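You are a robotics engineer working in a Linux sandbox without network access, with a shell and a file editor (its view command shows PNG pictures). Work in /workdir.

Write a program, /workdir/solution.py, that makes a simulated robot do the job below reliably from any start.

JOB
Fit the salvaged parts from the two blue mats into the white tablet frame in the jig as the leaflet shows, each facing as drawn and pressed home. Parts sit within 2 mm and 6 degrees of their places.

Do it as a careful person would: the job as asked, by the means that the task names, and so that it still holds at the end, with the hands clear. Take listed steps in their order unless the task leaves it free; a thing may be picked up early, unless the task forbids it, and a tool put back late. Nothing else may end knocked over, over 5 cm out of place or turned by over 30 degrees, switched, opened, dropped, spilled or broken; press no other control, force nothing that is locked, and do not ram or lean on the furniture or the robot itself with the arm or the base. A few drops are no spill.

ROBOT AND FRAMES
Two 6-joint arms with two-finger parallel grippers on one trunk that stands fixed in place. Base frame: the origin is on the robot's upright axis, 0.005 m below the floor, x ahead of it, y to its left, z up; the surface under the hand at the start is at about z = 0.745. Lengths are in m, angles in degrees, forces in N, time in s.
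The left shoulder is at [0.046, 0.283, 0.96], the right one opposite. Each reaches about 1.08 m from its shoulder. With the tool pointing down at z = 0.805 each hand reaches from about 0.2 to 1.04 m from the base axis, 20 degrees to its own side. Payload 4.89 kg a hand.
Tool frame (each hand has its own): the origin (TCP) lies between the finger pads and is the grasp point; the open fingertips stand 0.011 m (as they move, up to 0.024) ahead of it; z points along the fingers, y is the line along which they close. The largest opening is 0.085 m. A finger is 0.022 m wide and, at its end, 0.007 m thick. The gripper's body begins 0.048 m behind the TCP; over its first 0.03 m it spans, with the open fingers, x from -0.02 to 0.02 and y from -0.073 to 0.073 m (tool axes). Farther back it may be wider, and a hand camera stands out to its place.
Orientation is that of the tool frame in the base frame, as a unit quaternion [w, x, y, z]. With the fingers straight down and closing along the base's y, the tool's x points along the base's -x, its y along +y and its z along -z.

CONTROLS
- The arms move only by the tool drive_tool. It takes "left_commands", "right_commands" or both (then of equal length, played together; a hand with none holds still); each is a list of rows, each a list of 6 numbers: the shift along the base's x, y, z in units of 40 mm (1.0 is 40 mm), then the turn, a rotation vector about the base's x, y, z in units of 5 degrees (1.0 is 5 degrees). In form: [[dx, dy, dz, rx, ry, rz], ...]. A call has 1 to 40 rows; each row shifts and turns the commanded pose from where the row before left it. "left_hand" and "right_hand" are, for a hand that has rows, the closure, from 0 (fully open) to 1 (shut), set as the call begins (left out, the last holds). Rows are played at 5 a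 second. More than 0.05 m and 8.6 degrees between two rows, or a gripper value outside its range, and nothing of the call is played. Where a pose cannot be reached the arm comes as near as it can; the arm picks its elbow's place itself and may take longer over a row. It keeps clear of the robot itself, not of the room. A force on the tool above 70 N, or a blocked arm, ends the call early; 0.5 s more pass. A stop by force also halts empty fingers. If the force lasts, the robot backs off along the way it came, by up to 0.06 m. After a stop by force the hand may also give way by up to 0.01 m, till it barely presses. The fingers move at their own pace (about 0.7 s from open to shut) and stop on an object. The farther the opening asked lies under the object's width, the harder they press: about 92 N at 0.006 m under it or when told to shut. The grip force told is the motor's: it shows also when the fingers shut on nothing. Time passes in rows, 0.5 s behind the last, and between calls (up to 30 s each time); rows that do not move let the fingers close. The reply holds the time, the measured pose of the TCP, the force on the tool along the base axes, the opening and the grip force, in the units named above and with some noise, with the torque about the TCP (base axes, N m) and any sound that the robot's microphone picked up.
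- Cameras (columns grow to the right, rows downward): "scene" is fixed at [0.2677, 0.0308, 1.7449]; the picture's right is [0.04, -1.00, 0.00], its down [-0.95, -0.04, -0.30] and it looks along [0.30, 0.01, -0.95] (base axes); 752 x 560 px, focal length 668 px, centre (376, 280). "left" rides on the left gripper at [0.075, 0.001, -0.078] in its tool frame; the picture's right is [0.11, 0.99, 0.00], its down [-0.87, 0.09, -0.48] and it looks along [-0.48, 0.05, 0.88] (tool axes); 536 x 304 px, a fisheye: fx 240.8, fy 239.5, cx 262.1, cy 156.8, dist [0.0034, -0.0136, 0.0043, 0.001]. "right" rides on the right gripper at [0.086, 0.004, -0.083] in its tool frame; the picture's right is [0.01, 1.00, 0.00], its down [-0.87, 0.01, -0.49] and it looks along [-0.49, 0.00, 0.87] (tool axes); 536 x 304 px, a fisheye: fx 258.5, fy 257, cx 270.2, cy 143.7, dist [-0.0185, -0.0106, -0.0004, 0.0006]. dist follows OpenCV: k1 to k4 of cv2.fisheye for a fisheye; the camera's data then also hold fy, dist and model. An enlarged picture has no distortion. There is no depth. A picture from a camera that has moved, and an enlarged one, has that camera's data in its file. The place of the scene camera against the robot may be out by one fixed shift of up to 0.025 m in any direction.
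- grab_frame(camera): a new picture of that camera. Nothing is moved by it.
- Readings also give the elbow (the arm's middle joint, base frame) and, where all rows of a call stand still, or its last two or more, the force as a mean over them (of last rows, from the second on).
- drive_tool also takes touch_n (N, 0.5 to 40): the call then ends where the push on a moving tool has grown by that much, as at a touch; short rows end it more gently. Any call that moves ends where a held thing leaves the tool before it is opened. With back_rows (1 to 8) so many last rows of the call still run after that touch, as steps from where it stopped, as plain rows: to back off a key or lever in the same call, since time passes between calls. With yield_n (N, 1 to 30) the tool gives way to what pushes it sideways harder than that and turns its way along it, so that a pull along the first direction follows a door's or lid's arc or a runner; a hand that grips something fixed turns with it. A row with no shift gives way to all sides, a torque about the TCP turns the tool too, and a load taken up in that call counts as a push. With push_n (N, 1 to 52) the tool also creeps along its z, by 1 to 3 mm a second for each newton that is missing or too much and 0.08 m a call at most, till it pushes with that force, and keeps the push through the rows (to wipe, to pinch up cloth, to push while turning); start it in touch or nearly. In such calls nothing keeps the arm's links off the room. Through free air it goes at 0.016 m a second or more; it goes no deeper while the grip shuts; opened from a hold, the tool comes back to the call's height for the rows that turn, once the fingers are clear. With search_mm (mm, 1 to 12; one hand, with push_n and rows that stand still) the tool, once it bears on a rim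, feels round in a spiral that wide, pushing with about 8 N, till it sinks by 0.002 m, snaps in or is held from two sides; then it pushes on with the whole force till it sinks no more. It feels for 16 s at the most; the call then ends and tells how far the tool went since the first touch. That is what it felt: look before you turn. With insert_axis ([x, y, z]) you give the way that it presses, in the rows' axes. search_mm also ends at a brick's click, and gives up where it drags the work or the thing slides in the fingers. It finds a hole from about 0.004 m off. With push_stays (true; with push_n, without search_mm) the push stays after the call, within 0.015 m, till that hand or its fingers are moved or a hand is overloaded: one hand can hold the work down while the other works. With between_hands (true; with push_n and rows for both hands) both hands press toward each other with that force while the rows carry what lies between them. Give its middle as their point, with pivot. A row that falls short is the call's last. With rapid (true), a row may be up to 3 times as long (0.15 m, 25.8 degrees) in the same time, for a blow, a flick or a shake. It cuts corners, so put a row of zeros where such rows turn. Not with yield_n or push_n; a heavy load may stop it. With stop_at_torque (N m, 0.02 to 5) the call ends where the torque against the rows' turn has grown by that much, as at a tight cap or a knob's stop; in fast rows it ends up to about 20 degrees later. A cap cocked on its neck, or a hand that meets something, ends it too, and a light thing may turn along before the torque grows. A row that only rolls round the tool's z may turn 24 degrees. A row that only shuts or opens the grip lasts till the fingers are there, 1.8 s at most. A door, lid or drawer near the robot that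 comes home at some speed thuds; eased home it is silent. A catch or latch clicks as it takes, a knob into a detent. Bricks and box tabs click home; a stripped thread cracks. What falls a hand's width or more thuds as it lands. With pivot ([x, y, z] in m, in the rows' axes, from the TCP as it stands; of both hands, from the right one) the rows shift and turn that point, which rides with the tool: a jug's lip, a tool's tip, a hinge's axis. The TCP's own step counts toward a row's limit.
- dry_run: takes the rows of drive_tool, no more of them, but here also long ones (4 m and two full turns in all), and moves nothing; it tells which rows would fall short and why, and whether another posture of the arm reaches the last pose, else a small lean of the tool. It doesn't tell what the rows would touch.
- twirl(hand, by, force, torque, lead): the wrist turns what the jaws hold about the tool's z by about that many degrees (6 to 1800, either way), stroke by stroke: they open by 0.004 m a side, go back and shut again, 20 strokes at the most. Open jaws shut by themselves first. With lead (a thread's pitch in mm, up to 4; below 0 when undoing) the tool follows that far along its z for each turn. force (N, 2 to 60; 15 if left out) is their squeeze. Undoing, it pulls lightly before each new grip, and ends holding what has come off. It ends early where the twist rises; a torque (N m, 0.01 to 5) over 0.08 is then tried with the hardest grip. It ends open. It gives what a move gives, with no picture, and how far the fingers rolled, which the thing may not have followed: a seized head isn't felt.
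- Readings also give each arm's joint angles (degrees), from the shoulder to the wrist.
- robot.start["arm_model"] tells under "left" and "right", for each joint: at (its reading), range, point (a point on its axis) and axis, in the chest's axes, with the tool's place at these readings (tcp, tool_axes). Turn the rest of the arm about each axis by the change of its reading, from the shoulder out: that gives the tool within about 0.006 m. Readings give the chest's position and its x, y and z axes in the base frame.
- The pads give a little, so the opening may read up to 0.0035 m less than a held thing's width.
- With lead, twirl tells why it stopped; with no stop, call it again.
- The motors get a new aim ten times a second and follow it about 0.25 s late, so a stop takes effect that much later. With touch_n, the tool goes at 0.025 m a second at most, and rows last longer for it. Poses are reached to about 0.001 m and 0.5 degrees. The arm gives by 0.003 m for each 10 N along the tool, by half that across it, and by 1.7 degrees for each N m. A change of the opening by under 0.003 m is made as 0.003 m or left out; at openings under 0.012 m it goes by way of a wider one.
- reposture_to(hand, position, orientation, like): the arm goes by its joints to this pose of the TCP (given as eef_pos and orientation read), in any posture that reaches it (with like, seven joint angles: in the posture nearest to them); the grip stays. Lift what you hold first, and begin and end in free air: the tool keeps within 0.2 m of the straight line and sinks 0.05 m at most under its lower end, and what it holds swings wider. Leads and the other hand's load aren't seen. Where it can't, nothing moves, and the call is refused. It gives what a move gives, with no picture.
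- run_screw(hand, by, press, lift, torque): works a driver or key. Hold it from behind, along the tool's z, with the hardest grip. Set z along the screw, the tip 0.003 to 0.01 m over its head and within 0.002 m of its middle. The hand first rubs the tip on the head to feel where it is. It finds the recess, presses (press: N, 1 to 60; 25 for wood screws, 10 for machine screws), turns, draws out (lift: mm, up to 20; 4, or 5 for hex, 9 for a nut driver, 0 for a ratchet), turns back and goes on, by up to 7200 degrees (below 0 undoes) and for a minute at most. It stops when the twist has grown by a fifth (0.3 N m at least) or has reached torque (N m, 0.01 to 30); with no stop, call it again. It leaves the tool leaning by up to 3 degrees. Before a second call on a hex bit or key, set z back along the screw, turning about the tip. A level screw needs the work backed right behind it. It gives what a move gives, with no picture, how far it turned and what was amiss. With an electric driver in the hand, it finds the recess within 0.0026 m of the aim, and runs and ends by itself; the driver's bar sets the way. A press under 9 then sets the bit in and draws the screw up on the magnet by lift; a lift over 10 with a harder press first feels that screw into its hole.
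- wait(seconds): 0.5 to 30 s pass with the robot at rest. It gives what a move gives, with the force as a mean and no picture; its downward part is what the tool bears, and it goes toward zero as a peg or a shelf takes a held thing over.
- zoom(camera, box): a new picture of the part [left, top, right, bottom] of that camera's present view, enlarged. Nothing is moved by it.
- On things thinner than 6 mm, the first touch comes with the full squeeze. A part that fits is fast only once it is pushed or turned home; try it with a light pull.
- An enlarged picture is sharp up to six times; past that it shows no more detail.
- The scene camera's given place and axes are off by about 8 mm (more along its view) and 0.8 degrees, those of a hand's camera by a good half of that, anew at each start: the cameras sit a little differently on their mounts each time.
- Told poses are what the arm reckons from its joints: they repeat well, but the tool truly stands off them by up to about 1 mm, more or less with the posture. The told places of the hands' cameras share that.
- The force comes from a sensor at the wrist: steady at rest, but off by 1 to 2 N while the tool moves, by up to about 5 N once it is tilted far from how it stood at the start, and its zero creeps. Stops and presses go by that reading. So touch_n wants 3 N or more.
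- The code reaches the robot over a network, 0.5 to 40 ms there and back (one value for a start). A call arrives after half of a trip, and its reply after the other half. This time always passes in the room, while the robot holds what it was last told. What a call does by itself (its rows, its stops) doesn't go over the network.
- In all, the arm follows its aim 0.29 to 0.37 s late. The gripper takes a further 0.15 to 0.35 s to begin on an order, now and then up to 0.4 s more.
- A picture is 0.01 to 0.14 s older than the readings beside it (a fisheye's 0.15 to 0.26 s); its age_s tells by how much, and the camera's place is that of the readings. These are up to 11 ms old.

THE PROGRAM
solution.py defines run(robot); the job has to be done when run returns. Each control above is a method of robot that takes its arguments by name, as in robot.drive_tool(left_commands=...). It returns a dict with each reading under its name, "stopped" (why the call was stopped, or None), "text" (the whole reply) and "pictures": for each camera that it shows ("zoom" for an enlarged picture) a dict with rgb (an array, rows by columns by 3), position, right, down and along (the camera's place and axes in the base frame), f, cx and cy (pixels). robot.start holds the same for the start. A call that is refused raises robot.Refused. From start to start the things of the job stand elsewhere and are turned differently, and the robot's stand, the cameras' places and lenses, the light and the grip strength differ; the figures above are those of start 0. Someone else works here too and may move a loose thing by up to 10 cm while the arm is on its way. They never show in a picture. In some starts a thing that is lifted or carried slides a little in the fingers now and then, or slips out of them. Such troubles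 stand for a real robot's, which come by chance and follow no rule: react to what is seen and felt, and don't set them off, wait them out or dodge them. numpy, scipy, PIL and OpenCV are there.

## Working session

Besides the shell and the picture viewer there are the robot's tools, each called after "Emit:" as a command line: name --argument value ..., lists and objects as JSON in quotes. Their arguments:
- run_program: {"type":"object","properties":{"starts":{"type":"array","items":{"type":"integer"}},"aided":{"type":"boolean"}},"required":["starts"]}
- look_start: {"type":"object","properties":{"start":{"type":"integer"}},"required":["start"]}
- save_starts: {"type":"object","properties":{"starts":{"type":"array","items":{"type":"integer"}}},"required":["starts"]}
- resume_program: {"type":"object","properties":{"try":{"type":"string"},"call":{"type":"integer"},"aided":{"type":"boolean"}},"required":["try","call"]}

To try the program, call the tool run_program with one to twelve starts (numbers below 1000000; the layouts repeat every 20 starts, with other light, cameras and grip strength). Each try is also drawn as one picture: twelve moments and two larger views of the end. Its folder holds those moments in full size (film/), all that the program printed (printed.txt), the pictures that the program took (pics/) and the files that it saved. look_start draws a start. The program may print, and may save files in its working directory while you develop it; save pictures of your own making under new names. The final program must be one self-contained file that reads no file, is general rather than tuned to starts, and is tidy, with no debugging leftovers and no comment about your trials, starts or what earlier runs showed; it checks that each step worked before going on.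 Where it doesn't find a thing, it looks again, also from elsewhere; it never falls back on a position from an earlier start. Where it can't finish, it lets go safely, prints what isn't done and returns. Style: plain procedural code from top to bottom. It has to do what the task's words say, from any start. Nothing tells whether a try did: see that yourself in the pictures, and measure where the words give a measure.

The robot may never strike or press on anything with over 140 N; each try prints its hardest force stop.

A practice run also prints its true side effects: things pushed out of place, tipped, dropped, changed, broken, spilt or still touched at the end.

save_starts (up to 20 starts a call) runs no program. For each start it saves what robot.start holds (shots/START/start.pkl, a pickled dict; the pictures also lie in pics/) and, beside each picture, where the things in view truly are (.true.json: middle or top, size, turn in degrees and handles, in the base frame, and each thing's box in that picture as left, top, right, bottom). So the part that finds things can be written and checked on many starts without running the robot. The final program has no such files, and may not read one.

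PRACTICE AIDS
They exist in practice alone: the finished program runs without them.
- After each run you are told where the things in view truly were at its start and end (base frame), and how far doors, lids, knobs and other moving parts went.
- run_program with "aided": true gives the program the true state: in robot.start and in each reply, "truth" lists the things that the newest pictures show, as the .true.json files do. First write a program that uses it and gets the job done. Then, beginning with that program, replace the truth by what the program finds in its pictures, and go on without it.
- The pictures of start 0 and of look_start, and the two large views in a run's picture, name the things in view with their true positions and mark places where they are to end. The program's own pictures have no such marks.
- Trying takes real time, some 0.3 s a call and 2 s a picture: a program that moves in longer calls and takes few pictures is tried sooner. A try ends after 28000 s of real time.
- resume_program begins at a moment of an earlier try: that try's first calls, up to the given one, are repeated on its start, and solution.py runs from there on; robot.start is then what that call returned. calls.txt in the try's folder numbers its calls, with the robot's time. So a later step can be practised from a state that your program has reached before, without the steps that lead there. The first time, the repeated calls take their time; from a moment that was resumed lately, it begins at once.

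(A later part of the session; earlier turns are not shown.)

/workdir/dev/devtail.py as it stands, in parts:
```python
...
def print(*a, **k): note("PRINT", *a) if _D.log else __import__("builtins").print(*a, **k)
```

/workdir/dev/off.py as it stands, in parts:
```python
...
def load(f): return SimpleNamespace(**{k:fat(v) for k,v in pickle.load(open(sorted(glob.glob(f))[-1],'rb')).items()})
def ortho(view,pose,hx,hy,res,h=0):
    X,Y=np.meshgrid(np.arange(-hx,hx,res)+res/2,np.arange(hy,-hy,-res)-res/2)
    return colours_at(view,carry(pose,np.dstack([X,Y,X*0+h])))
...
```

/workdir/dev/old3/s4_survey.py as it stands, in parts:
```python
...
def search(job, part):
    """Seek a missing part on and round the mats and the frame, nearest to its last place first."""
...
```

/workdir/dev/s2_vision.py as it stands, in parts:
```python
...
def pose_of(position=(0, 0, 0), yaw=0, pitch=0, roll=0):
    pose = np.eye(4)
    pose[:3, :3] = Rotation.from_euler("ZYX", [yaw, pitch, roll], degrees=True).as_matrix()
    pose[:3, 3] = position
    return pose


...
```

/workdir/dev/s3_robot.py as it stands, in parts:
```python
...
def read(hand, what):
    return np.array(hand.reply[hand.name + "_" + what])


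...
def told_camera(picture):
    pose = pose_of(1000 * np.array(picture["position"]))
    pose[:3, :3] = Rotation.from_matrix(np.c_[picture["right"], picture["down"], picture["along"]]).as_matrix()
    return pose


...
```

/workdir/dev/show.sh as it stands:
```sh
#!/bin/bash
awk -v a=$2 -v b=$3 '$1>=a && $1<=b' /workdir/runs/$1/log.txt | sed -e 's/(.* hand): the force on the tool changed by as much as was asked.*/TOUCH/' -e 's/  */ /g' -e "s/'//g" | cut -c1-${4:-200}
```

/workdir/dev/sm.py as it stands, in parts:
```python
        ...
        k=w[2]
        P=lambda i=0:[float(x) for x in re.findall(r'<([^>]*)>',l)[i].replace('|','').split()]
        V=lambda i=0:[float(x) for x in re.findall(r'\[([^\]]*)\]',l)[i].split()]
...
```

```bash
cd /workdir/dev; ./show.sh 032_start252 380 432 170; echo; ./show.sh 032_start242 285 330 170
```

```text
380 638 . r 1 {right_hand: 0.89} [ 468.2 -414.3 769.3] [0.1 0.5 1. ] w 11.2 g 19 
380 638 grip 0.373 19.0 depth 4.414 [0.1 0.5 1. ] <-0.38 0.00 -25.57 | 0.00 0.00 0.00>
381 640 . r 8 [ 468.1 -414. 779.6] [-0.1 0.7 -0.4] w 11.2 g 18 
381 640 load [ 0.39 -0.05 0.16]
382 641 . r 1 [ 467.9 -413.9 798.2] [0.1 0.8 0. ] w 11.2 g 19 
383 646 . r 25 [580.3 105.7 800.3] [ 0. -0.5 0.4] w 11.2 g 19 
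384 646 frame 0.862 <-0.13 0.10 0.22 | -0.13 0.11 -0.20>
385 648 . r 4 [580.4 105.3 785.7] [0. 0.8 0.6] w 11.2 g 19 
386 648 frame 0.746 <0.35 -0.35 0.25 | -0.10 -0.17 -0.15>
387 648 hover 0.904 <0.73 -0.15 -0.00 | 0.02 0.12 -0.01> grip 19.2
388 649 . r 3 [580.7 106.4 784.3] [-0.1 0.8 0.6] w 11.2 g 19 
389 652 . r 11 {touch_n: 4} [580.5 106.1 778.3] [0.3 0.3 1. ] w 11.2 g 19 stopped in row 11 TOUCH
389 652 landed <0.35 0.34 1.76 | -0.04 0.30 -0.14> tips 3.340 [0.3 0.3 1. ] False
390 653 . r 1 {right_hand: 0.82} [580.5 106.1 778.3] [ 0.1 0.4 -0.3] w 15.6 g 0 
391 654 . r 2 [580.7 106.5 806. ] [0. 0. 0.1] w 15.6 g 0 
392 656 . r 1 {right_hand: 0.91} [580.7 106.5 806. ] [ 0.1 -0.1 0. ] w 6.8 g 0 
393 659 . r 12 {right_hand: 0.0} [611. 109.5 824.4] [-1.2 -0.1 0. ] w 85.2 g 0 
394 659 frame 0.994 <-0.02 1.06 0.21 | -0.06 -0.08 0.12>
395 659 see 0.941 <0.12 -0.25 -1.63 | 89.93 1.18 -0.85>
395 659 released <0.05 -0.42 0.00 | -0.05 -0.85 -1.18>
396 663 . r 12 {right_hand: 1.0} [581.6 106.6 790.3] [0.2 0.9 0.2] w 0.0 g 18 
397 664 . r 1 {right_hand: 1.0} [581.7 106.6 790.3] [-0.2 0.9 0.2] w 0.0 g 19 
398 666 . r 14 {touch_n: 4} [581.6 106.5 782.6] [0.5 0.5 1.6] w 0.0 g 13 stopped in row 11 TOUCH
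398 666 top 1.406 False
399 668 . r 4 {push_n: 8} [582.1 106.7 781.3] [-0.2 0.6 6.3] w 0.0 g 13 
400 669 . r 4 {push_n: 14} [581.8 107.5 775.5] [0. 2.6 6.6] w 0.0 g 13 
401 671 . r 4 {push_n: 20} [582.2 107.9 774.3] [-4.1 -2.6 20.3] w 0.0 g 13 
402 672 . r 4 {push_n: 26} [581.9 107.9 774.1] [-0.2 0. 25. ] w 0.0 g 13 
403 674 . r 4 {push_n: 32} [581.9 108.1 774. ] [-1.7 -1.4 31.5] w 0.0 g 14 
404 675 . r 4 {push_n: 38} [581.8 108.2 773.9] [-0.4 -0.7 38.8] w 0.0 g 14 
405 677 . r 4 {push_n: 44} [581.8 108.3 773.8] [-0.9 0.8 44.3] w 0.0 g 13 
406 678 . r 4 {push_n: 50} [581.7 108.4 773.7] [-2.3 -0.1 50.4] w 0.0 g 13 
407 680 . r 4 {push_n: 52} [581.8 108.6 773.7] [-2.4 -0.1 50.8] w 0.0 g 13 
408 681 . r 4 {push_n: 52} [581.7 108.7 773.6] [ 0.4 1.3 52.1] w 0.0 g 13 
408 681 pressed [ 0.4 1.3 52.1] False [-5. -1. 0.]
409 683 . r 5 [582. 108.4 774.7] [-0.4 3.9 10.2] w 0.0 g 13 
410 684 . r 2 [581.3 106.4 809.3] [ 0.2 0.7 -0.1] w 0.0 g 18 
411 687 . r 12 {right_hand: 0.0} [613.7 110.4 824.8] [-1.4 -0.3 -0.4] w 85.2 g 0 
412 687 frame 0.994 <-0.85 0.58 -0.05 | 0.39 0.02 -0.07>
413 687 see 0.944 <0.07 0.09 -1.71 | -2.68 0.12 -0.34>
413 687 released <0.01 -0.06 0.00 | -2.68 0.12 -0.34>
414 690 . r 12 {right_hand: 1.0} [580.9 106.8 789.3] [-0.2 0.9 0.5] w 0.0 g 19 
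415 691 . r 1 {right_hand: 1.0} [580.9 106.8 789.4] [-0.2 0.8 0.4] w 0.0 g 18 
416 694 . r 14 {touch_n: 4} [581.2 107.6 782.7] [-0.1 0. 3.3] w 0.0 g 13 stopped in row 12 TOUCH
416 694 top 1.581 False
417 698 . r 14 {push_n: 5} [580.4 108.2 781.7] [-0.4 2.3 5.1] w 0.0 g 13 
418 701 . r 14 {push_n: 5} [579.8 107.7 781.5] [-2.1 -0.2 5.6] w 0.0 g 13 
419 703 . r 4 {push_n: 8} [579.7 107.6 779.8] [-0.4 0.1 5.9] w 0.0 g 14 
420 704 . r 4 {push_n: 14} [579.4 108.5 775.2] [-1. 1.9 9.4] w 0.0 g 13 
421 706 . r 4 {push_n: 20} [579.3 108.7 774.9] [-4. -2.1 19.3] w 0.0 g 13 
422 707 . r 4 {push_n: 26} [579.4 108.3 774.6] [-4.8 -0.9 25.1] w 0.0 g 13 
423 709 . r 4 {push_n: 32} [579.3 108.5 774.5] [-2. -0.7 32.1] w 0.0 g 13 
424 710 . r 4 {push_n: 38} [579.1 108.8 774.3] [-1.1 -2. 37.7] w 0.0 g 13 
425 712 . r 4 {push_n: 44} [579.1 109.1 774.2] [-1.5 -0.8 43.5] w 0.0 g 13 
426 713 . r 4 {push_n: 50} [578.9 109.3 774.1] [ 0.2 0.5 48.9] w 0.0 g 14 
427 715 . r 4 {push_n: 52} [579. 109.5 774.1] [-2.4 0.4 51.6] w 0.0 g 13 
428 716 . r 4 {push_n: 52} [578.9 109.6 774. ] [ 0.2 2.3 52.8] w 0.0 g 14 
428 716 pressed [ 0.2 2.3 52.8] False [-7. -1. 0.]
429 718 . r 5 [579.5 109.3 774.9] [-4.3 3.8 11.7] w 0.0 g 13 
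430 719 . r 2 [580.3 107.3 809.5] [0. 0.1 0.4] w 0.0 g 18 
431 722 . r 12 {right_hand: 0.0} [556.6 -4.7 870.1] [-0.7 0.3 -0.4] w 85.2 g 0 
432 722 frame 0.986 <0.03 1.62 -0.23 | 0.41 0.06 -0.01>

285 516 . r 4 [507.8 85.1 787.1] [ 0.4 -0.5 0.2] w 9.6 g 16 
286 516 frame 1.000 <0.09 -0.07 0.02 | -0.00 0.01 -0.00>
287 516 hover 0.781 <-0.28 -0.11 -0.01 | 0.50 -0.12 0.00> grip 16.5
288 518 . r 3 [508.2 85. 785.6] [ 0.3 -0.4 0.3] w 9.6 g 17 
289 520 . r 11 {touch_n: 4} [508.2 84.8 779.4] [ 0. -0.4 0.8] w 9.6 g 17 stopped in row 10 TOUCH
289 520 landed <0.13 0.17 1.49 | -0.00 0.37 0.02> tips 3.471 [ 0. -0.4 0.8] False
290 522 . r 1 {right_hand: 0.84} [508.2 84.8 779.4] [ 0.1 -0.3 -0.1] w 14.1 g 0 
291 523 . r 2 [508.1 84.8 807. ] [ 0.5 -0.3 -0.5] w 14.1 g 0 
292 525 . r 1 {right_hand: 0.93} [508.1 84.8 807.1] [ 0.5 -0.1 -0.4] w 6.0 g 0 
293 529 . r 16 {right_hand: 0.0} [554.1 97.5 828.4] [ 0.4 -0.4 0.7] w 85.2 g 0 
294 529 frame 1.000 <0.05 0.20 -0.71 | 0.03 0.04 -0.19>
295 529 see 0.966 <0.21 0.12 0.13 | -0.04 0.11 -0.02>
295 529 released <0.22 0.11 0.00 | -0.04 0.11 -0.02>
296 532 . r 12 {right_hand: 1.0} [508.6 85.5 789.7] [ 0.6 -0.1 0.1] w 0.0 g 20 
297 533 . r 1 {right_hand: 1.0} [508.6 85.5 789.7] [0.7 0.2 0. ] w 0.0 g 19 
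298 536 . r 14 {touch_n: 4} [508.9 85.6 782.6] [0.8 0.1 1.6] w 0.0 g 15 stopped in row 11 TOUCH
298 536 top 1.959 False
299 537 . r 4 {push_n: 8} [508.5 85.7 782.1] [ 0. -1.1 7.7] w 0.0 g 15 
300 539 . r 4 {push_n: 14} [508.3 85.9 781. ] [-2.6 -2.1 13.4] w 0.0 g 15 
301 540 . r 4 {push_n: 20} [507. 85.8 779.3] [-4.9 -0.2 19.7] w 0.0 g 15 
302 542 . r 4 {push_n: 26} [506.5 85.6 779.1] [-1.5 -0.9 25.6] w 0.0 g 15 
303 543 . r 4 {push_n: 32} [506. 85.8 778.8] [-3. -2.3 32.3] w 0.0 g 15 
304 545 . r 4 {push_n: 38} [505.4 85.8 778.2] [-3.6 -1.6 38.1] w 0.0 g 15 
305 546 . r 4 {push_n: 44} [504.4 85.8 778.1] [-4.4 -0.5 44.2] w 0.0 g 15 
306 548 . r 4 {push_n: 50} [503.6 85.6 777.6] [-2.2 -0.2 49.9] w 0.0 g 15 
307 549 . r 4 {push_n: 52} [502.4 85.9 777.2] [-2.6 -0.7 52.3] w 0.0 g 15 
308 551 . r 4 {push_n: 52} [501.2 85.5 776.8] [-3.1 -0.6 52.3] w 0.0 g 15 
308 551 pressed [-3.1 -0.6 52.3] False [-10. -3. 0.]
309 553 . r 5 [506.4 85.9 779.2] [-7.4 -1.4 9.6] w 0.0 g 15 
310 554 . r 2 [508.4 85.2 815.3] [ 0.4 -0.2 -0.4] w 0.0 g 20 
311 557 . r 12 {right_hand: 0.0} [554.4 97.2 828.7] [ 0.2 -0.5 0.9] w 85.2 g 0 
312 557 frame 0.987 <-0.57 -5.33 -1.01 | -0.80 0.07 -0.59>
313 557 see 0.968 <-0.01 0.82 0.86 | -1.87 0.03 -0.04>
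313 557 released <0.05 0.79 0.01 | -1.87 0.03 -0.04>
314 561 . r 13 {right_hand: 1.0} [504.9 86. 789.8] [ 0.7 -0.1 0.1] w 0.0 g 20 
315 562 . r 1 {right_hand: 1.0} [504.8 86.1 789.9] [ 0.7 -0.2 -0.2] w 0.0 g 20 
316 564 . r 14 {touch_n: 4} [505.2 86. 782.9] [0.6 0.2 1.9] w 0.0 g 20 stopped in row 11 TOUCH
316 564 top 2.484 False
317 568 . r 14 {push_n: 5} [505.1 87. 782.2] [-0.5 1.3 5. ] w 0.0 g 15 
318 571 . r 14 {push_n: 5} [504.2 86.4 781.6] [-3.1 -1.6 7.5] w 0.0 g 15 
319 573 . r 4 {push_n: 8} [503.6 85.8 780.6] [-1.6 2.3 7. ] w 0.0 g 20 
320 574 . r 4 {push_n: 14} [502.6 86.3 777.7] [-1.4 -1.8 12.6] w 0.0 g 20 
321 576 . r 4 {push_n: 20} [502.3 86.3 777.4] [-3. -1.1 20.1] w 0.0 g 15 
322 577 . r 4 {push_n: 26} [501.6 86.7 777.5] [-1.7 -1.3 25.9] w 0.0 g 15 
323 579 . r 4 {push_n: 32} [501.1 86.9 777.2] [-3.4 -2.6 32.5] w 0.0 g 15 
324 580 . r 4 {push_n: 38} [500.3 86.5 776.5] [-4. -1.6 38.6] w 0.0 g 15 
325 582 . r 4 {push_n: 44} [499.2 86.5 776. ] [-6.1 0.8 45. ] w 0.0 g 15 
326 583 . r 4 {push_n: 50} [497.5 86.3 775.3] [-7. -0.6 49. ] w 0.0 g 14 
327 585 . r 4 {push_n: 52} [495.7 86.2 774.8] [-2.8 -1.8 51.1] w 0.0 g 15 
328 586 . r 4 {push_n: 52} [494.5 86.1 774.2] [-4.5 0.6 51.6] w 0.0 g 15 
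328 586 pressed [-4.5 0.6 51.6] False [-13. -4. 0.]
329 588 . r 5 [501.9 86.7 776.4] [-8.5 0.3 9.3] w 0.0 g 15 
330 589 . r 2 [505.4 86. 812.8] [ 0.5 0.2 -0.9] w 0.0 g 20 
```

```bash
cd /workdir/dev; cat > ps.py <<'E'
import sys,re,glob,numpy as np
names=['chargi','main','square','long','flex','headph','side','camera','aerial','buzzer','narrow']
for d in sorted(glob.glob('../runs/03[012]_*')+glob.glob('../runs/02[0-5]_*')):
    try: L=open(d+'/log.txt').read().splitlines()
    except: continue
    out={}; cur=None; z0=None; last=None
    for l in L:
        w=l.split()
        if len(w)<3 or not w[0].isdigit(): continue
        if w[2]=='=====': cur=w[3][:6]
        if w[2]=='.':
            v=re.findall(r'\[([^\]]*)\]',l); p=[float(x) for x in v[0].split()]
            m=re.search(r"push_n': (\d+)",l)
            if 'touch_n' in l: z0=p[2]
            if 'heard' in l and 'snap' in l:
                out[cur]=out.get(cur,'')+('%s/%.0f'%(m.group(1),z0-p[2]) if m else 't')
        if w[2]=='pressed' and 'False' in l and cur in names: out[cur]=out.get(cur,'')+'x'
    print(d[-12:].rjust(12),' '.join(out.get(n,'-')[-7:].rjust(7) for n in names))
E
python3 ps.py
```

```text
/020_start46       -       -       -       -       -       -       -       -       -       -       -
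/021_start14       -       -       -       -       -       -       -       -       -       -       -
s/021_start3       -       -       -       -       -       -       -       -       -       -       -
s/021_start9       -       -       -       -       -       -       -       -       -       -       -
022_start100    52/2    38/2       t       t       t     8/1     4/3       -    14/2       -    20/2
022_start102    14/1    14/1    14/1    26/2       t       t       t    20/2       t    20/2       t
022_start105    44/2    32/2      xx  xx14/2    14/2       t     xxx    38/2    20/2       -    14/1
022_start108    44/2    32/2    32/2    38/2       t       t    14/4    14/1    20/1       -    14/2
022_start111    26/2    20/2       -       -       -       -       -       -       -       -       -
023_start120       -       -       -       -       -       -       -       -       -       -       -
023_start122       -       -       -       -       -       -       -       -       -       -       -
023_start123       -       -       -       -       -       -       -       -       -       -       -
023_start124       -       -       -       -       -       -       -       -       -       -       -
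023_start126       -       -       -       -       -       -       -       -       -       -       -
023_start127       -       -       -       -       -       -       -       -       -       -       -
023_start130       -       -       -       -       -       -       -       -       -       -       -
023_start133       -       -       -       -       -       -       -       -       -       -       -
023_start135       -       -       -       -       -       -       -       -       -       -       -
023_start138       -       -       -       -       -       -       -       -       -       -       -
025_start124     8/1    14/2    20/2    20/1     8/1       t      xt    14/2    14/2    20/2     8/1
025_start127       t      tt       -       -    26/2       t       -       t     8/1    14/2       t
025_start133    32/2    38/2    14/2    38/2     8/1    14/2     4/4       t     8/1       t    14/2
025_start141    26/2    26/2       -    14/2     8/1    38/2       x     8/1     8/1    20/1    14/1
025_start155    26/2    26/2       -    14/1     8/2    14/2 xxxx4/0       t     8/1       t     8/2
030_start228    52/2    32/2    26/2    44/2       t    20/2       t     8/1     8/1     8/1    14/1
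031_start221       t       t     8/1    20/2       t    26/1   14/1t    20/1    32/2     8/1       t
031_start227    32/2    32/2    14/2    38/3    20/2    20/3       t    44/3       t       t    14/2
031_start230    32/2    38/2    20/2    20/2    26/2    26/2     4/0     8/1    20/2     8/1    20/2
031_start231    50/2    32/2     8/1    20/2    26/2    20/2 xx14/0t       t    32/2    14/2    38/2
031_start232       t       t    14/2    20/2     8/1    14/2      xt    14/6    26/6     8/1       t
031_start233    26/2    14/1       t     8/1     8/1    14/1     4/1     8/1    26/1    20/1    14/2
031_start235    26/2    14/2     8/2    14/1    14/2    26/2      xt    26/2     8/1    14/1    14/1
031_start237    38/2    26/2       t     8/2       t       t      xt    14/2    14/2    20/2    44/2
031_start238    26/2    38/2     8/1    14/1    20/2    38/2     4/1       t     8/1     8/1    14/1
031_start239    14/2    14/2     8/2     8/2       t xxx20/4     8/0    20/1       t       t     8/1
032_start242    20/2    14/2    44/2    50/2    20/2 xxx26/2  x14/10   14/15     8/5     8/6   14/15
032_start247    20/4    26/2    32/2    44/2       t    20/3    14/3       t    14/1    20/2    14/2
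032_start249    14/1       t       t       t     8/2    32/2       t    50/2       t    20/2       t
032_start252    26/2    38/2    20/2    20/2    32/2    14/2      xt xxxxxxx       -       -       -
032_start254     8/3     8/2    20/2    38/2    26/2    20/7       t    14/1    26/2    20/2       t
032_start259    26/2    38/4     8/1    14/2    14/3   xxxxt     8/3       t    32/2    20/2    14/2
032_start262    44/2    32/2     8/1       t       t   x26/6       t       t    26/2    14/1    26/2
032_start267       t     8/2    32/2    44/2       t  x52/10    8/1t    14/2    14/2     8/1       t
032_start274    14/2    14/2    20/2    50/2       t     8/2      xt    14/1    14/2    14/2       t
032_start279    38/2    38/4    14/4    14/5     8/2    38/7   14/0t     8/1    14/2    26/2    20/1
```

```bash
cd /workdir/runs/032_start252; ls film; for t in $(ls film | sed -e 's/.*_//' -e 's/s.png//'); do awk -v t=$t '$2>=t && $3=="." {print; exit}' log.txt | cut -c1-130; done; cat /workdir/dev/off.py
```

```text
00_0s.png
01_49s.png
02_166s.png
03_269s.png
04_515s.png
05_785s.png
06_1078s.png
07_1332s.png
08_1822s.png
09_2243s.png
10_2910s.png
11_3201s.png
1 2    . r 9  [ 399.5 -503.4  945.6] [-0.6  0.2  0.3] w 85.2 g 0 
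27 49    . r 13 {'right_hand': 0.0} [547.8 -22.5 869.8] [0.1 0.8 0.4] w 85.2 g 0 
83 166    . r 11 {'touch_n': 4} [ 518.  -105.2  771.8] [-0.1  0.6  1.2] w 40.8 g 17 stopped in row 11 (right hand): the force on t
145 269    . r 12 {'right_hand': 0.0} [ 555.7 -407.3  817.7] [-0.6 -0.3  0.5] w 85.2 g 0 
301 515    . r 16 {'touch_n': 4} [ 411.1 -317.5  769.8] [0.3 0.1 0.6] w 16.8 g 0 
466 785    . l 4 {'push_n': 32} [581.7 111.1 773.7] [-2.9  1.8 32.3] w 0.0 g 13 
626 1078    . l 14 {'left_hand': 0.0} [608.1 107.1 829.2] [ 2.2 -0.2  0.4] w 85.2 g 0 
747 1332    . l 8  [589.2 116.  791.9] [ 1.9 -0.2 -0.2] w 11.2 g 19 
1023 1822    . l 4 {'push_n': 20} [588.8 113.9 773.8] [-1.6  0.4 19.3] w 0.0 g 13 
1253 2243    . l 16 {'left_hand': 0.0} [587.1 116.9 833.9] [ 0.2 -1.2  0.9] w 85.2 g 0 
1635 2910    . l 13  [593.8 116.4 800.9] [-0.5 -0.3  1.1] w 11.2 g 19 stops so far: 1, the hardest at 70 N
1808 3201    . l 14  [400.  504.9 944. ] [0.2 0.3 0.3] w 0.0 g 19 stops so far: 1, the hardest at 70 N
import os,glob,pickle,time,sys
exec(open('/workdir/dev/s1_models.py').read()+open('/workdir/dev/s2_vision.py').read()+open('/workdir/dev/s3_robot.py').read()+''.join(open(f).read() for f in sorted(glob.glob('/workdir/dev/s[4-9]_*.py')))+'\ndef run(r):pass\n'+open('/workdir/dev/devtail.py').read())
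from viz import mont
from tr import truth
NM=['battery','battery','speaker','speaker','main board','charging board','long shield can','square shield can','flex link','headphone jack','aerial block','camera module','buzzer motor','narrow board','side key']
def fat(v):
    if isinstance(v,SimpleNamespace) and hasattr(v,'gain') and hasattr(v,'lens'):
        v.lens['rgb']=cv2.imdecode(v.lens['rgb'],1);v.image=cv2.GaussianBlur((v.lens['rgb']*v.gain).astype(np.float32),(0,0),0.6)
    if isinstance(v,list): return [fat(x) for x in v]
    return v
def load(f): return SimpleNamespace(**{k:fat(v) for k,v in pickle.load(open(sorted(glob.glob(f))[-1],'rb')).items()})
def ortho(view,pose,hx,hy,res,h=0):
    X,Y=np.meshgrid(np.arange(-hx,hx,res)+res/2,np.arange(hy,-hy,-res)-res/2)
    return colours_at(view,carry(pose,np.dstack([X,Y,X*0+h])))
def overlay(view,things,centre=None,half=30,size=300):
    im=np.clip(view.image,0,255).astype(np.uint8)
    c=things[0][1][:3,3] if centre is None else centre
    p=to_pixels(view.lens,view.camera,c);r=half/pixel_size(view,c);k=size/2/r
    A=np.array([[k,0,size/2-k*p[0]],[0,k,size/2-k*p[1]]])
    im=cv2.warpAffine(im,A,(size,size),flags=cv2.INTER_CUBIC)
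    for (m,pose),col in zip(things,[(255,0,0),(0,255,0),(255,255,0),(255,0,255)]*9):
        for q in to_pixels(view.lens,view.camera,carry(pose,m.points[clean_edges(view,m,pose)[0]][::2]))@A[:,:2].T+A[:,2]:
            if 0<=q[0]<size-1 and 0<=q[1]<size-1: im[int(round(q[1])),int(round(q[0]))]=col
    return im
```

View /workdir/runs/032_start252/film.png

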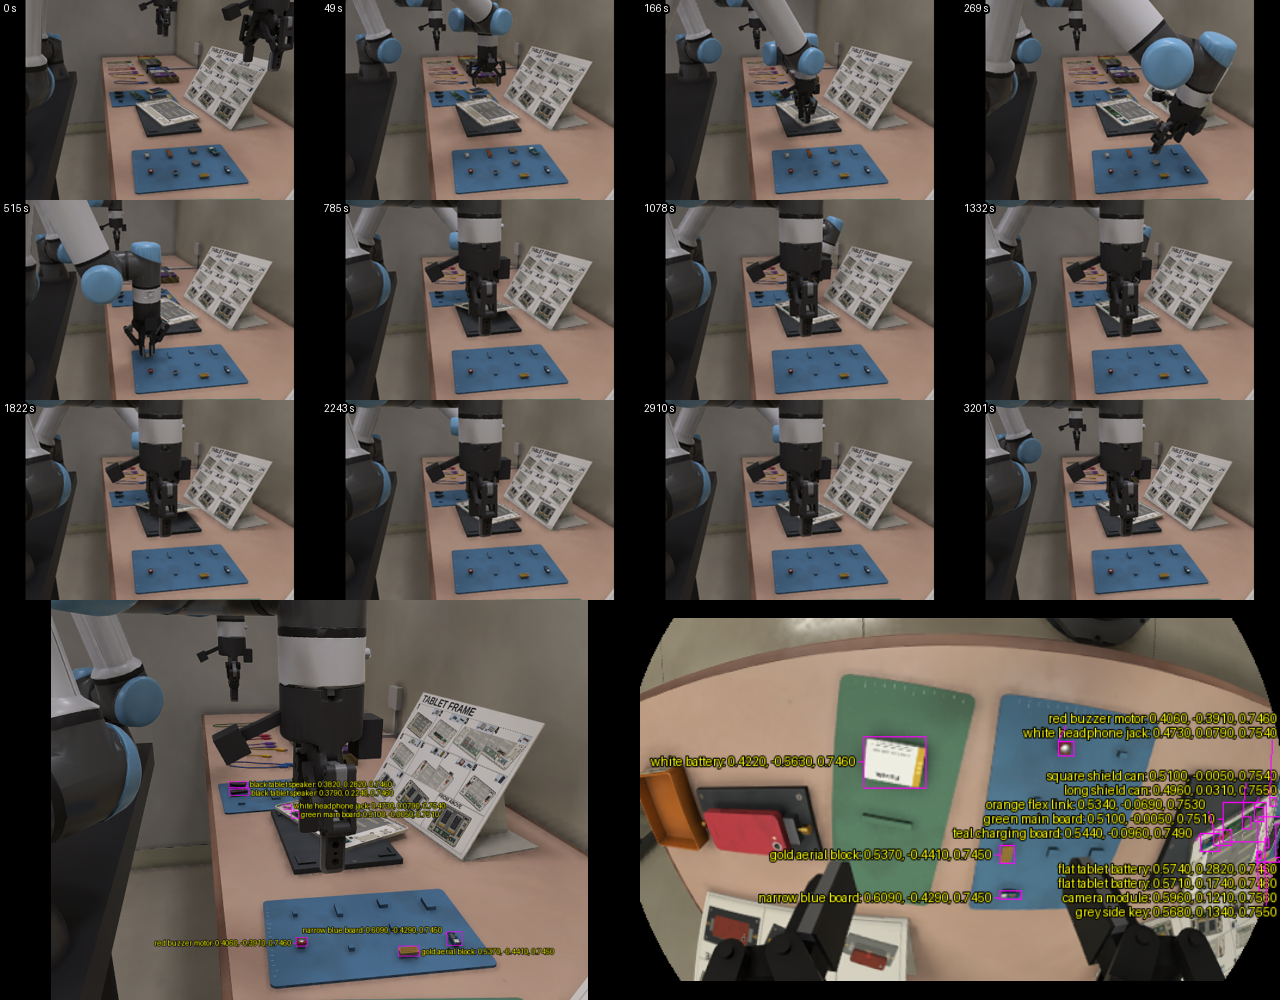

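```bash
cd /workdir/dev; cat > a.py <<'E'
exec(open('/workdir/dev/off.py').read())
from PIL import Image
ims=[]
for f in ['05_785s','08_1822s']:
    im=Image.open('../runs/032_start252/film/%s.png'%f).convert('RGB'); w,h=im.size; print(w,h)
    ims.append(np.array(im.crop((int(w*.25),int(h*.35),int(w*.75),int(h*.75))).resize((500,300),Image.LANCZOS)))
top=np.hstack(ims)
o=[]
for r in ['032_start252','032_start242']:
    f=sorted(glob.glob('../runs/%s/k*change*.pkl'%r)+glob.glob('../runs/%s/k*_frame.pkl'%r))[0]; print(f)
    k=load(f); v=k.views[0]
    o.append(np.clip(ortho(v,pose_of(k.frame[:3,3],-90),200,160,0.8,-4)*1.3,0,255).astype(np.uint8))
Image.fromarray(np.vstack([top,np.hstack(o)])).save('/tmp/v.png')
E
python3 a.py
```

```text
640 400
640 400
../runs/032_start252/k0203_change_long_shield_can.pkl
../runs/032_start242/k0448_frame.pkl
```

View /tmp/v.png

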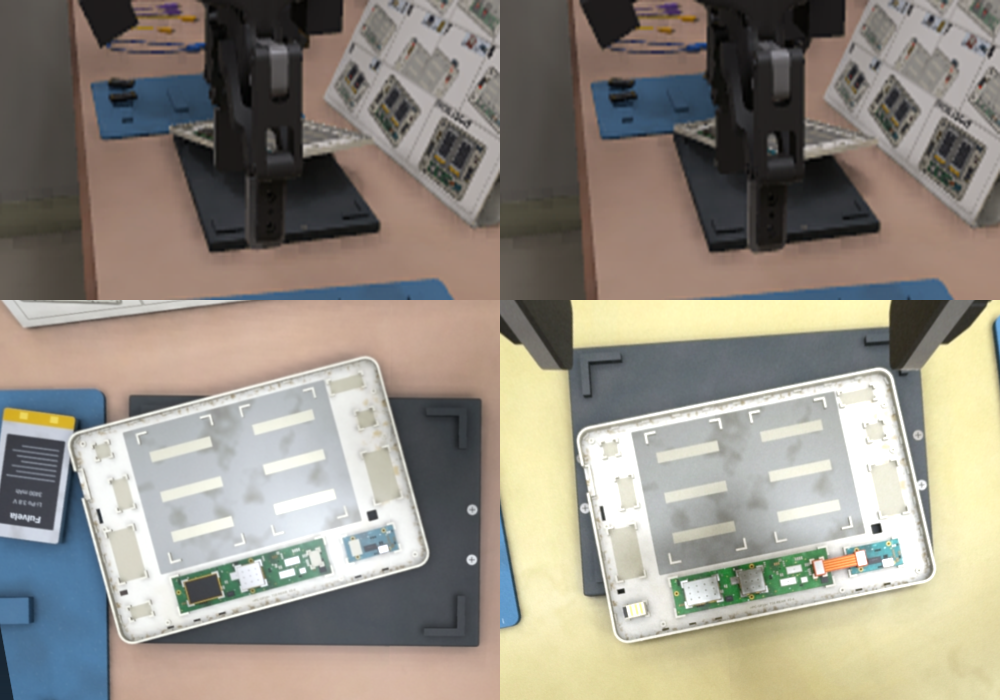

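```bash
cd /workdir/runs; for d in 0[23]*; do [ -f $d/log.txt ] && s=${d#*start} && echo $((s%20)) $(grep -m2 calibrate $d/log.txt | tail -1 | sed -e 's/.*\] //'); done | awk 'NF>2' | sort -n -k1,1 -u; ls ../shots | head -30; ls ../shots/2/pics
```

```text
0 979.849 <676.02 6.35 758.29 | -93.37 -0.01 0.01>
1 976.860 <699.37 178.45 757.58 | -83.26 -0.07 -0.09>
2 1027.541 <593.86 -1.60 751.78 | -75.39 0.03 -0.05>
3 987.237 <588.53 6.65 754.36 | -85.05 -0.08 -0.00>
4 978.374 <602.37 82.58 751.70 | -86.72 -0.03 0.01>
5 974.484 <557.09 44.60 754.89 | -89.44 0.02 -0.12>
6 989.234 <652.17 25.97 751.44 | -89.39 -0.03 -0.01>
7 1018.145 <611.39 115.88 748.75 | -68.74 0.10 0.25>
8 991.652 <707.85 -151.41 747.86 | -95.77 -0.01 -0.04>
9 993.212 <566.07 56.49 758.48 | -92.68 -0.01 -0.03>
10 1009.218 <625.09 -43.53 761.75 | -92.05 -0.05 -0.11>
11 996.847 <612.99 156.99 745.64 | -83.21 0.06 0.03>
12 1021.330 <552.05 -7.31 748.94 | -74.45 1.19 0.34>
13 996.615 <640.40 -38.50 750.18 | -92.69 -0.04 0.09>
14 1054.378 <697.19 61.21 760.36 | -55.03 -0.96 0.23>
15 933.204 <638.84 95.53 759.79 | -86.94 -0.04 0.01>
17 995.811 <632.68 -97.13 755.27 | -92.34 -0.05 0.00>
18 933.851 <595.19 89.86 762.32 | -87.07 -0.07 0.05>
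19 1024.387 <613.11 -35.37 757.00 | -70.90 -0.43 -1.07>
0
1
10
11
12
13
14
15
16
17
18
19
2
3
4
5
6
7
8
9
000_left.json
000_left.png
000_left.true.json
000_right.json
000_right.png
000_right.true.json
000_scene.json
000_scene.png
000_scene.true.json
```

```bash
cd /workdir/dev; cat > a.py <<'E'
exec(open('/workdir/dev/off.py').read())
from PIL import Image
import json,re
o=[]
for r in ['032_start262','032_start247','032_start254','032_start259']:
    l=[l for l in open('../runs/%s/log.txt'%r) if 'calibrate' in l][1]
    p=[float(x) for x in re.findall(r'<([^>]*)>',l)[0].replace('|','').split()]
    fs=sorted(glob.glob('../runs/%s/pics/*zoom*.png'%r)); f=fs[1]
    j=json.load(open(f[:-4]+'.json')); j['rgb']=np.array(Image.open(f).convert('RGB'))
    v=SimpleNamespace(lens=j,camera=told_camera(j),image=np.float32(j['rgb']))
    o.append(np.clip(ortho(v,pose_of(p[:3],p[3]),200,160,0.9,-4)*1.1,0,255).astype(np.uint8))
Image.fromarray(np.vstack([np.hstack(o[:2]),np.hstack(o[2:])])).save('/tmp/v.png')
E
python3 a.py; python3 sm.py ../runs/032_start259 ../runs/032_start267 ../runs/032_start254 ../runs/032_start279 | grep -v 'L[0-9.]* .snap P[-0-9]* $' | grep -v 'L[0-9.]* P[0-9]* flat-*0.[0-9] $'
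```

```text
../runs/032_start259
e
 103 main   r g28/4.2 L0.9 F0.89(-1.0,-5.3,0.6) R[4.8 3.6 6] e
 285 headph l g46/3.7 L-3.1 P52 P51 F0.99(-0.2,-3.2,0.2) e
    357 l0>seat(0,0,0,0 c7) g46/4.3 L-2.5 P51 P52 *snap 
 444 camera l g34/4.4 L0.6 *snap 
 516 buzzer l t1.6 g26/3.4 L-2.8 *snap P19 
 554 narrow l g28/3.7 L-1.5 *snap P13 
 745 batter l g0/-6.6 w-7.0 MISS e
    769 l0>seat(0,33,90,0 c21) g30/3.7 L-0.4 P52 flat0.4 real 1658.036 cpu 137.010 
../runs/032_start267
espot:side 0.463 eS0.74 eS0.72 eS0.45 eS0.57 eS0.17 S0.41 eS0.49 eS0.48 e
 314 flex   l g18/4.4 h0.5(0.4,0.6) L2.1 F1.00(-2.9,-4.2,-2.0) *snap P1 
 351 headph l g23/3.5 L0.9 P51 F0.41(-2.6,1.9,0.2) FA *snap P49 
 422 side   l g34/4.1 F0.99(-1.2,-2.3,-0.8) L0.2 *snap P6 *pop *snap 
 453 camera l g17/4.7 L-0.5 *snap P12 
 756 batter r g17/3.3 L0.2 P53 flat0.3 real 1740.390 cpu 236.160 
../runs/032_start254
ee
 180 long   r g27/3.0 L1.8 R[-0.8 -0.5 -1] *snap P38 
 260 headph r g44/3.9 SLIP ex
    291 l1>bay(-4,0,180,0 c16) g26/8.9 eex
    327 TIP1 g26/9.4 e
 385 side   l g72/3.6 *snap L-1.2 
 411 camera r g31/4.1 L-1.7 *snap P12 
 563 speake l g26/3.3 SLIP e
 637 speake l g21/3.6 L2.0 R[-0.1 -0.9 0] P52 flat-0.0 
 739 batter l g22/3.1 L1.2 P52 flat0.3 real 1650.891 cpu 192.395 
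../runs/032_start279
e
 184 long   l g17/2.6 SLIP ee
 250 flex   l g18/4.9 h0.5(0.0,0.4) s0.6(0.3,-0.4) L1.9 R[-0.2 -0.1 -29] e
 317 headph l g27/3.6 L-3.0 *snap P38 
 359 side   r g41/4.2 L0.5 *snap P15 *pop *snap P1 
 469 buzzer l g14/4.0 L-1.2 *snap P25 
 547 speake r g17/4.1 L0.5 P51 flat1.1 P53 flat-0.0 
 728 batter l g17/3.9 F0.76(-0.1,-0.1,-0.3) L1.1 P51 flat0.4 real 1616.781 cpu 154.371 
```

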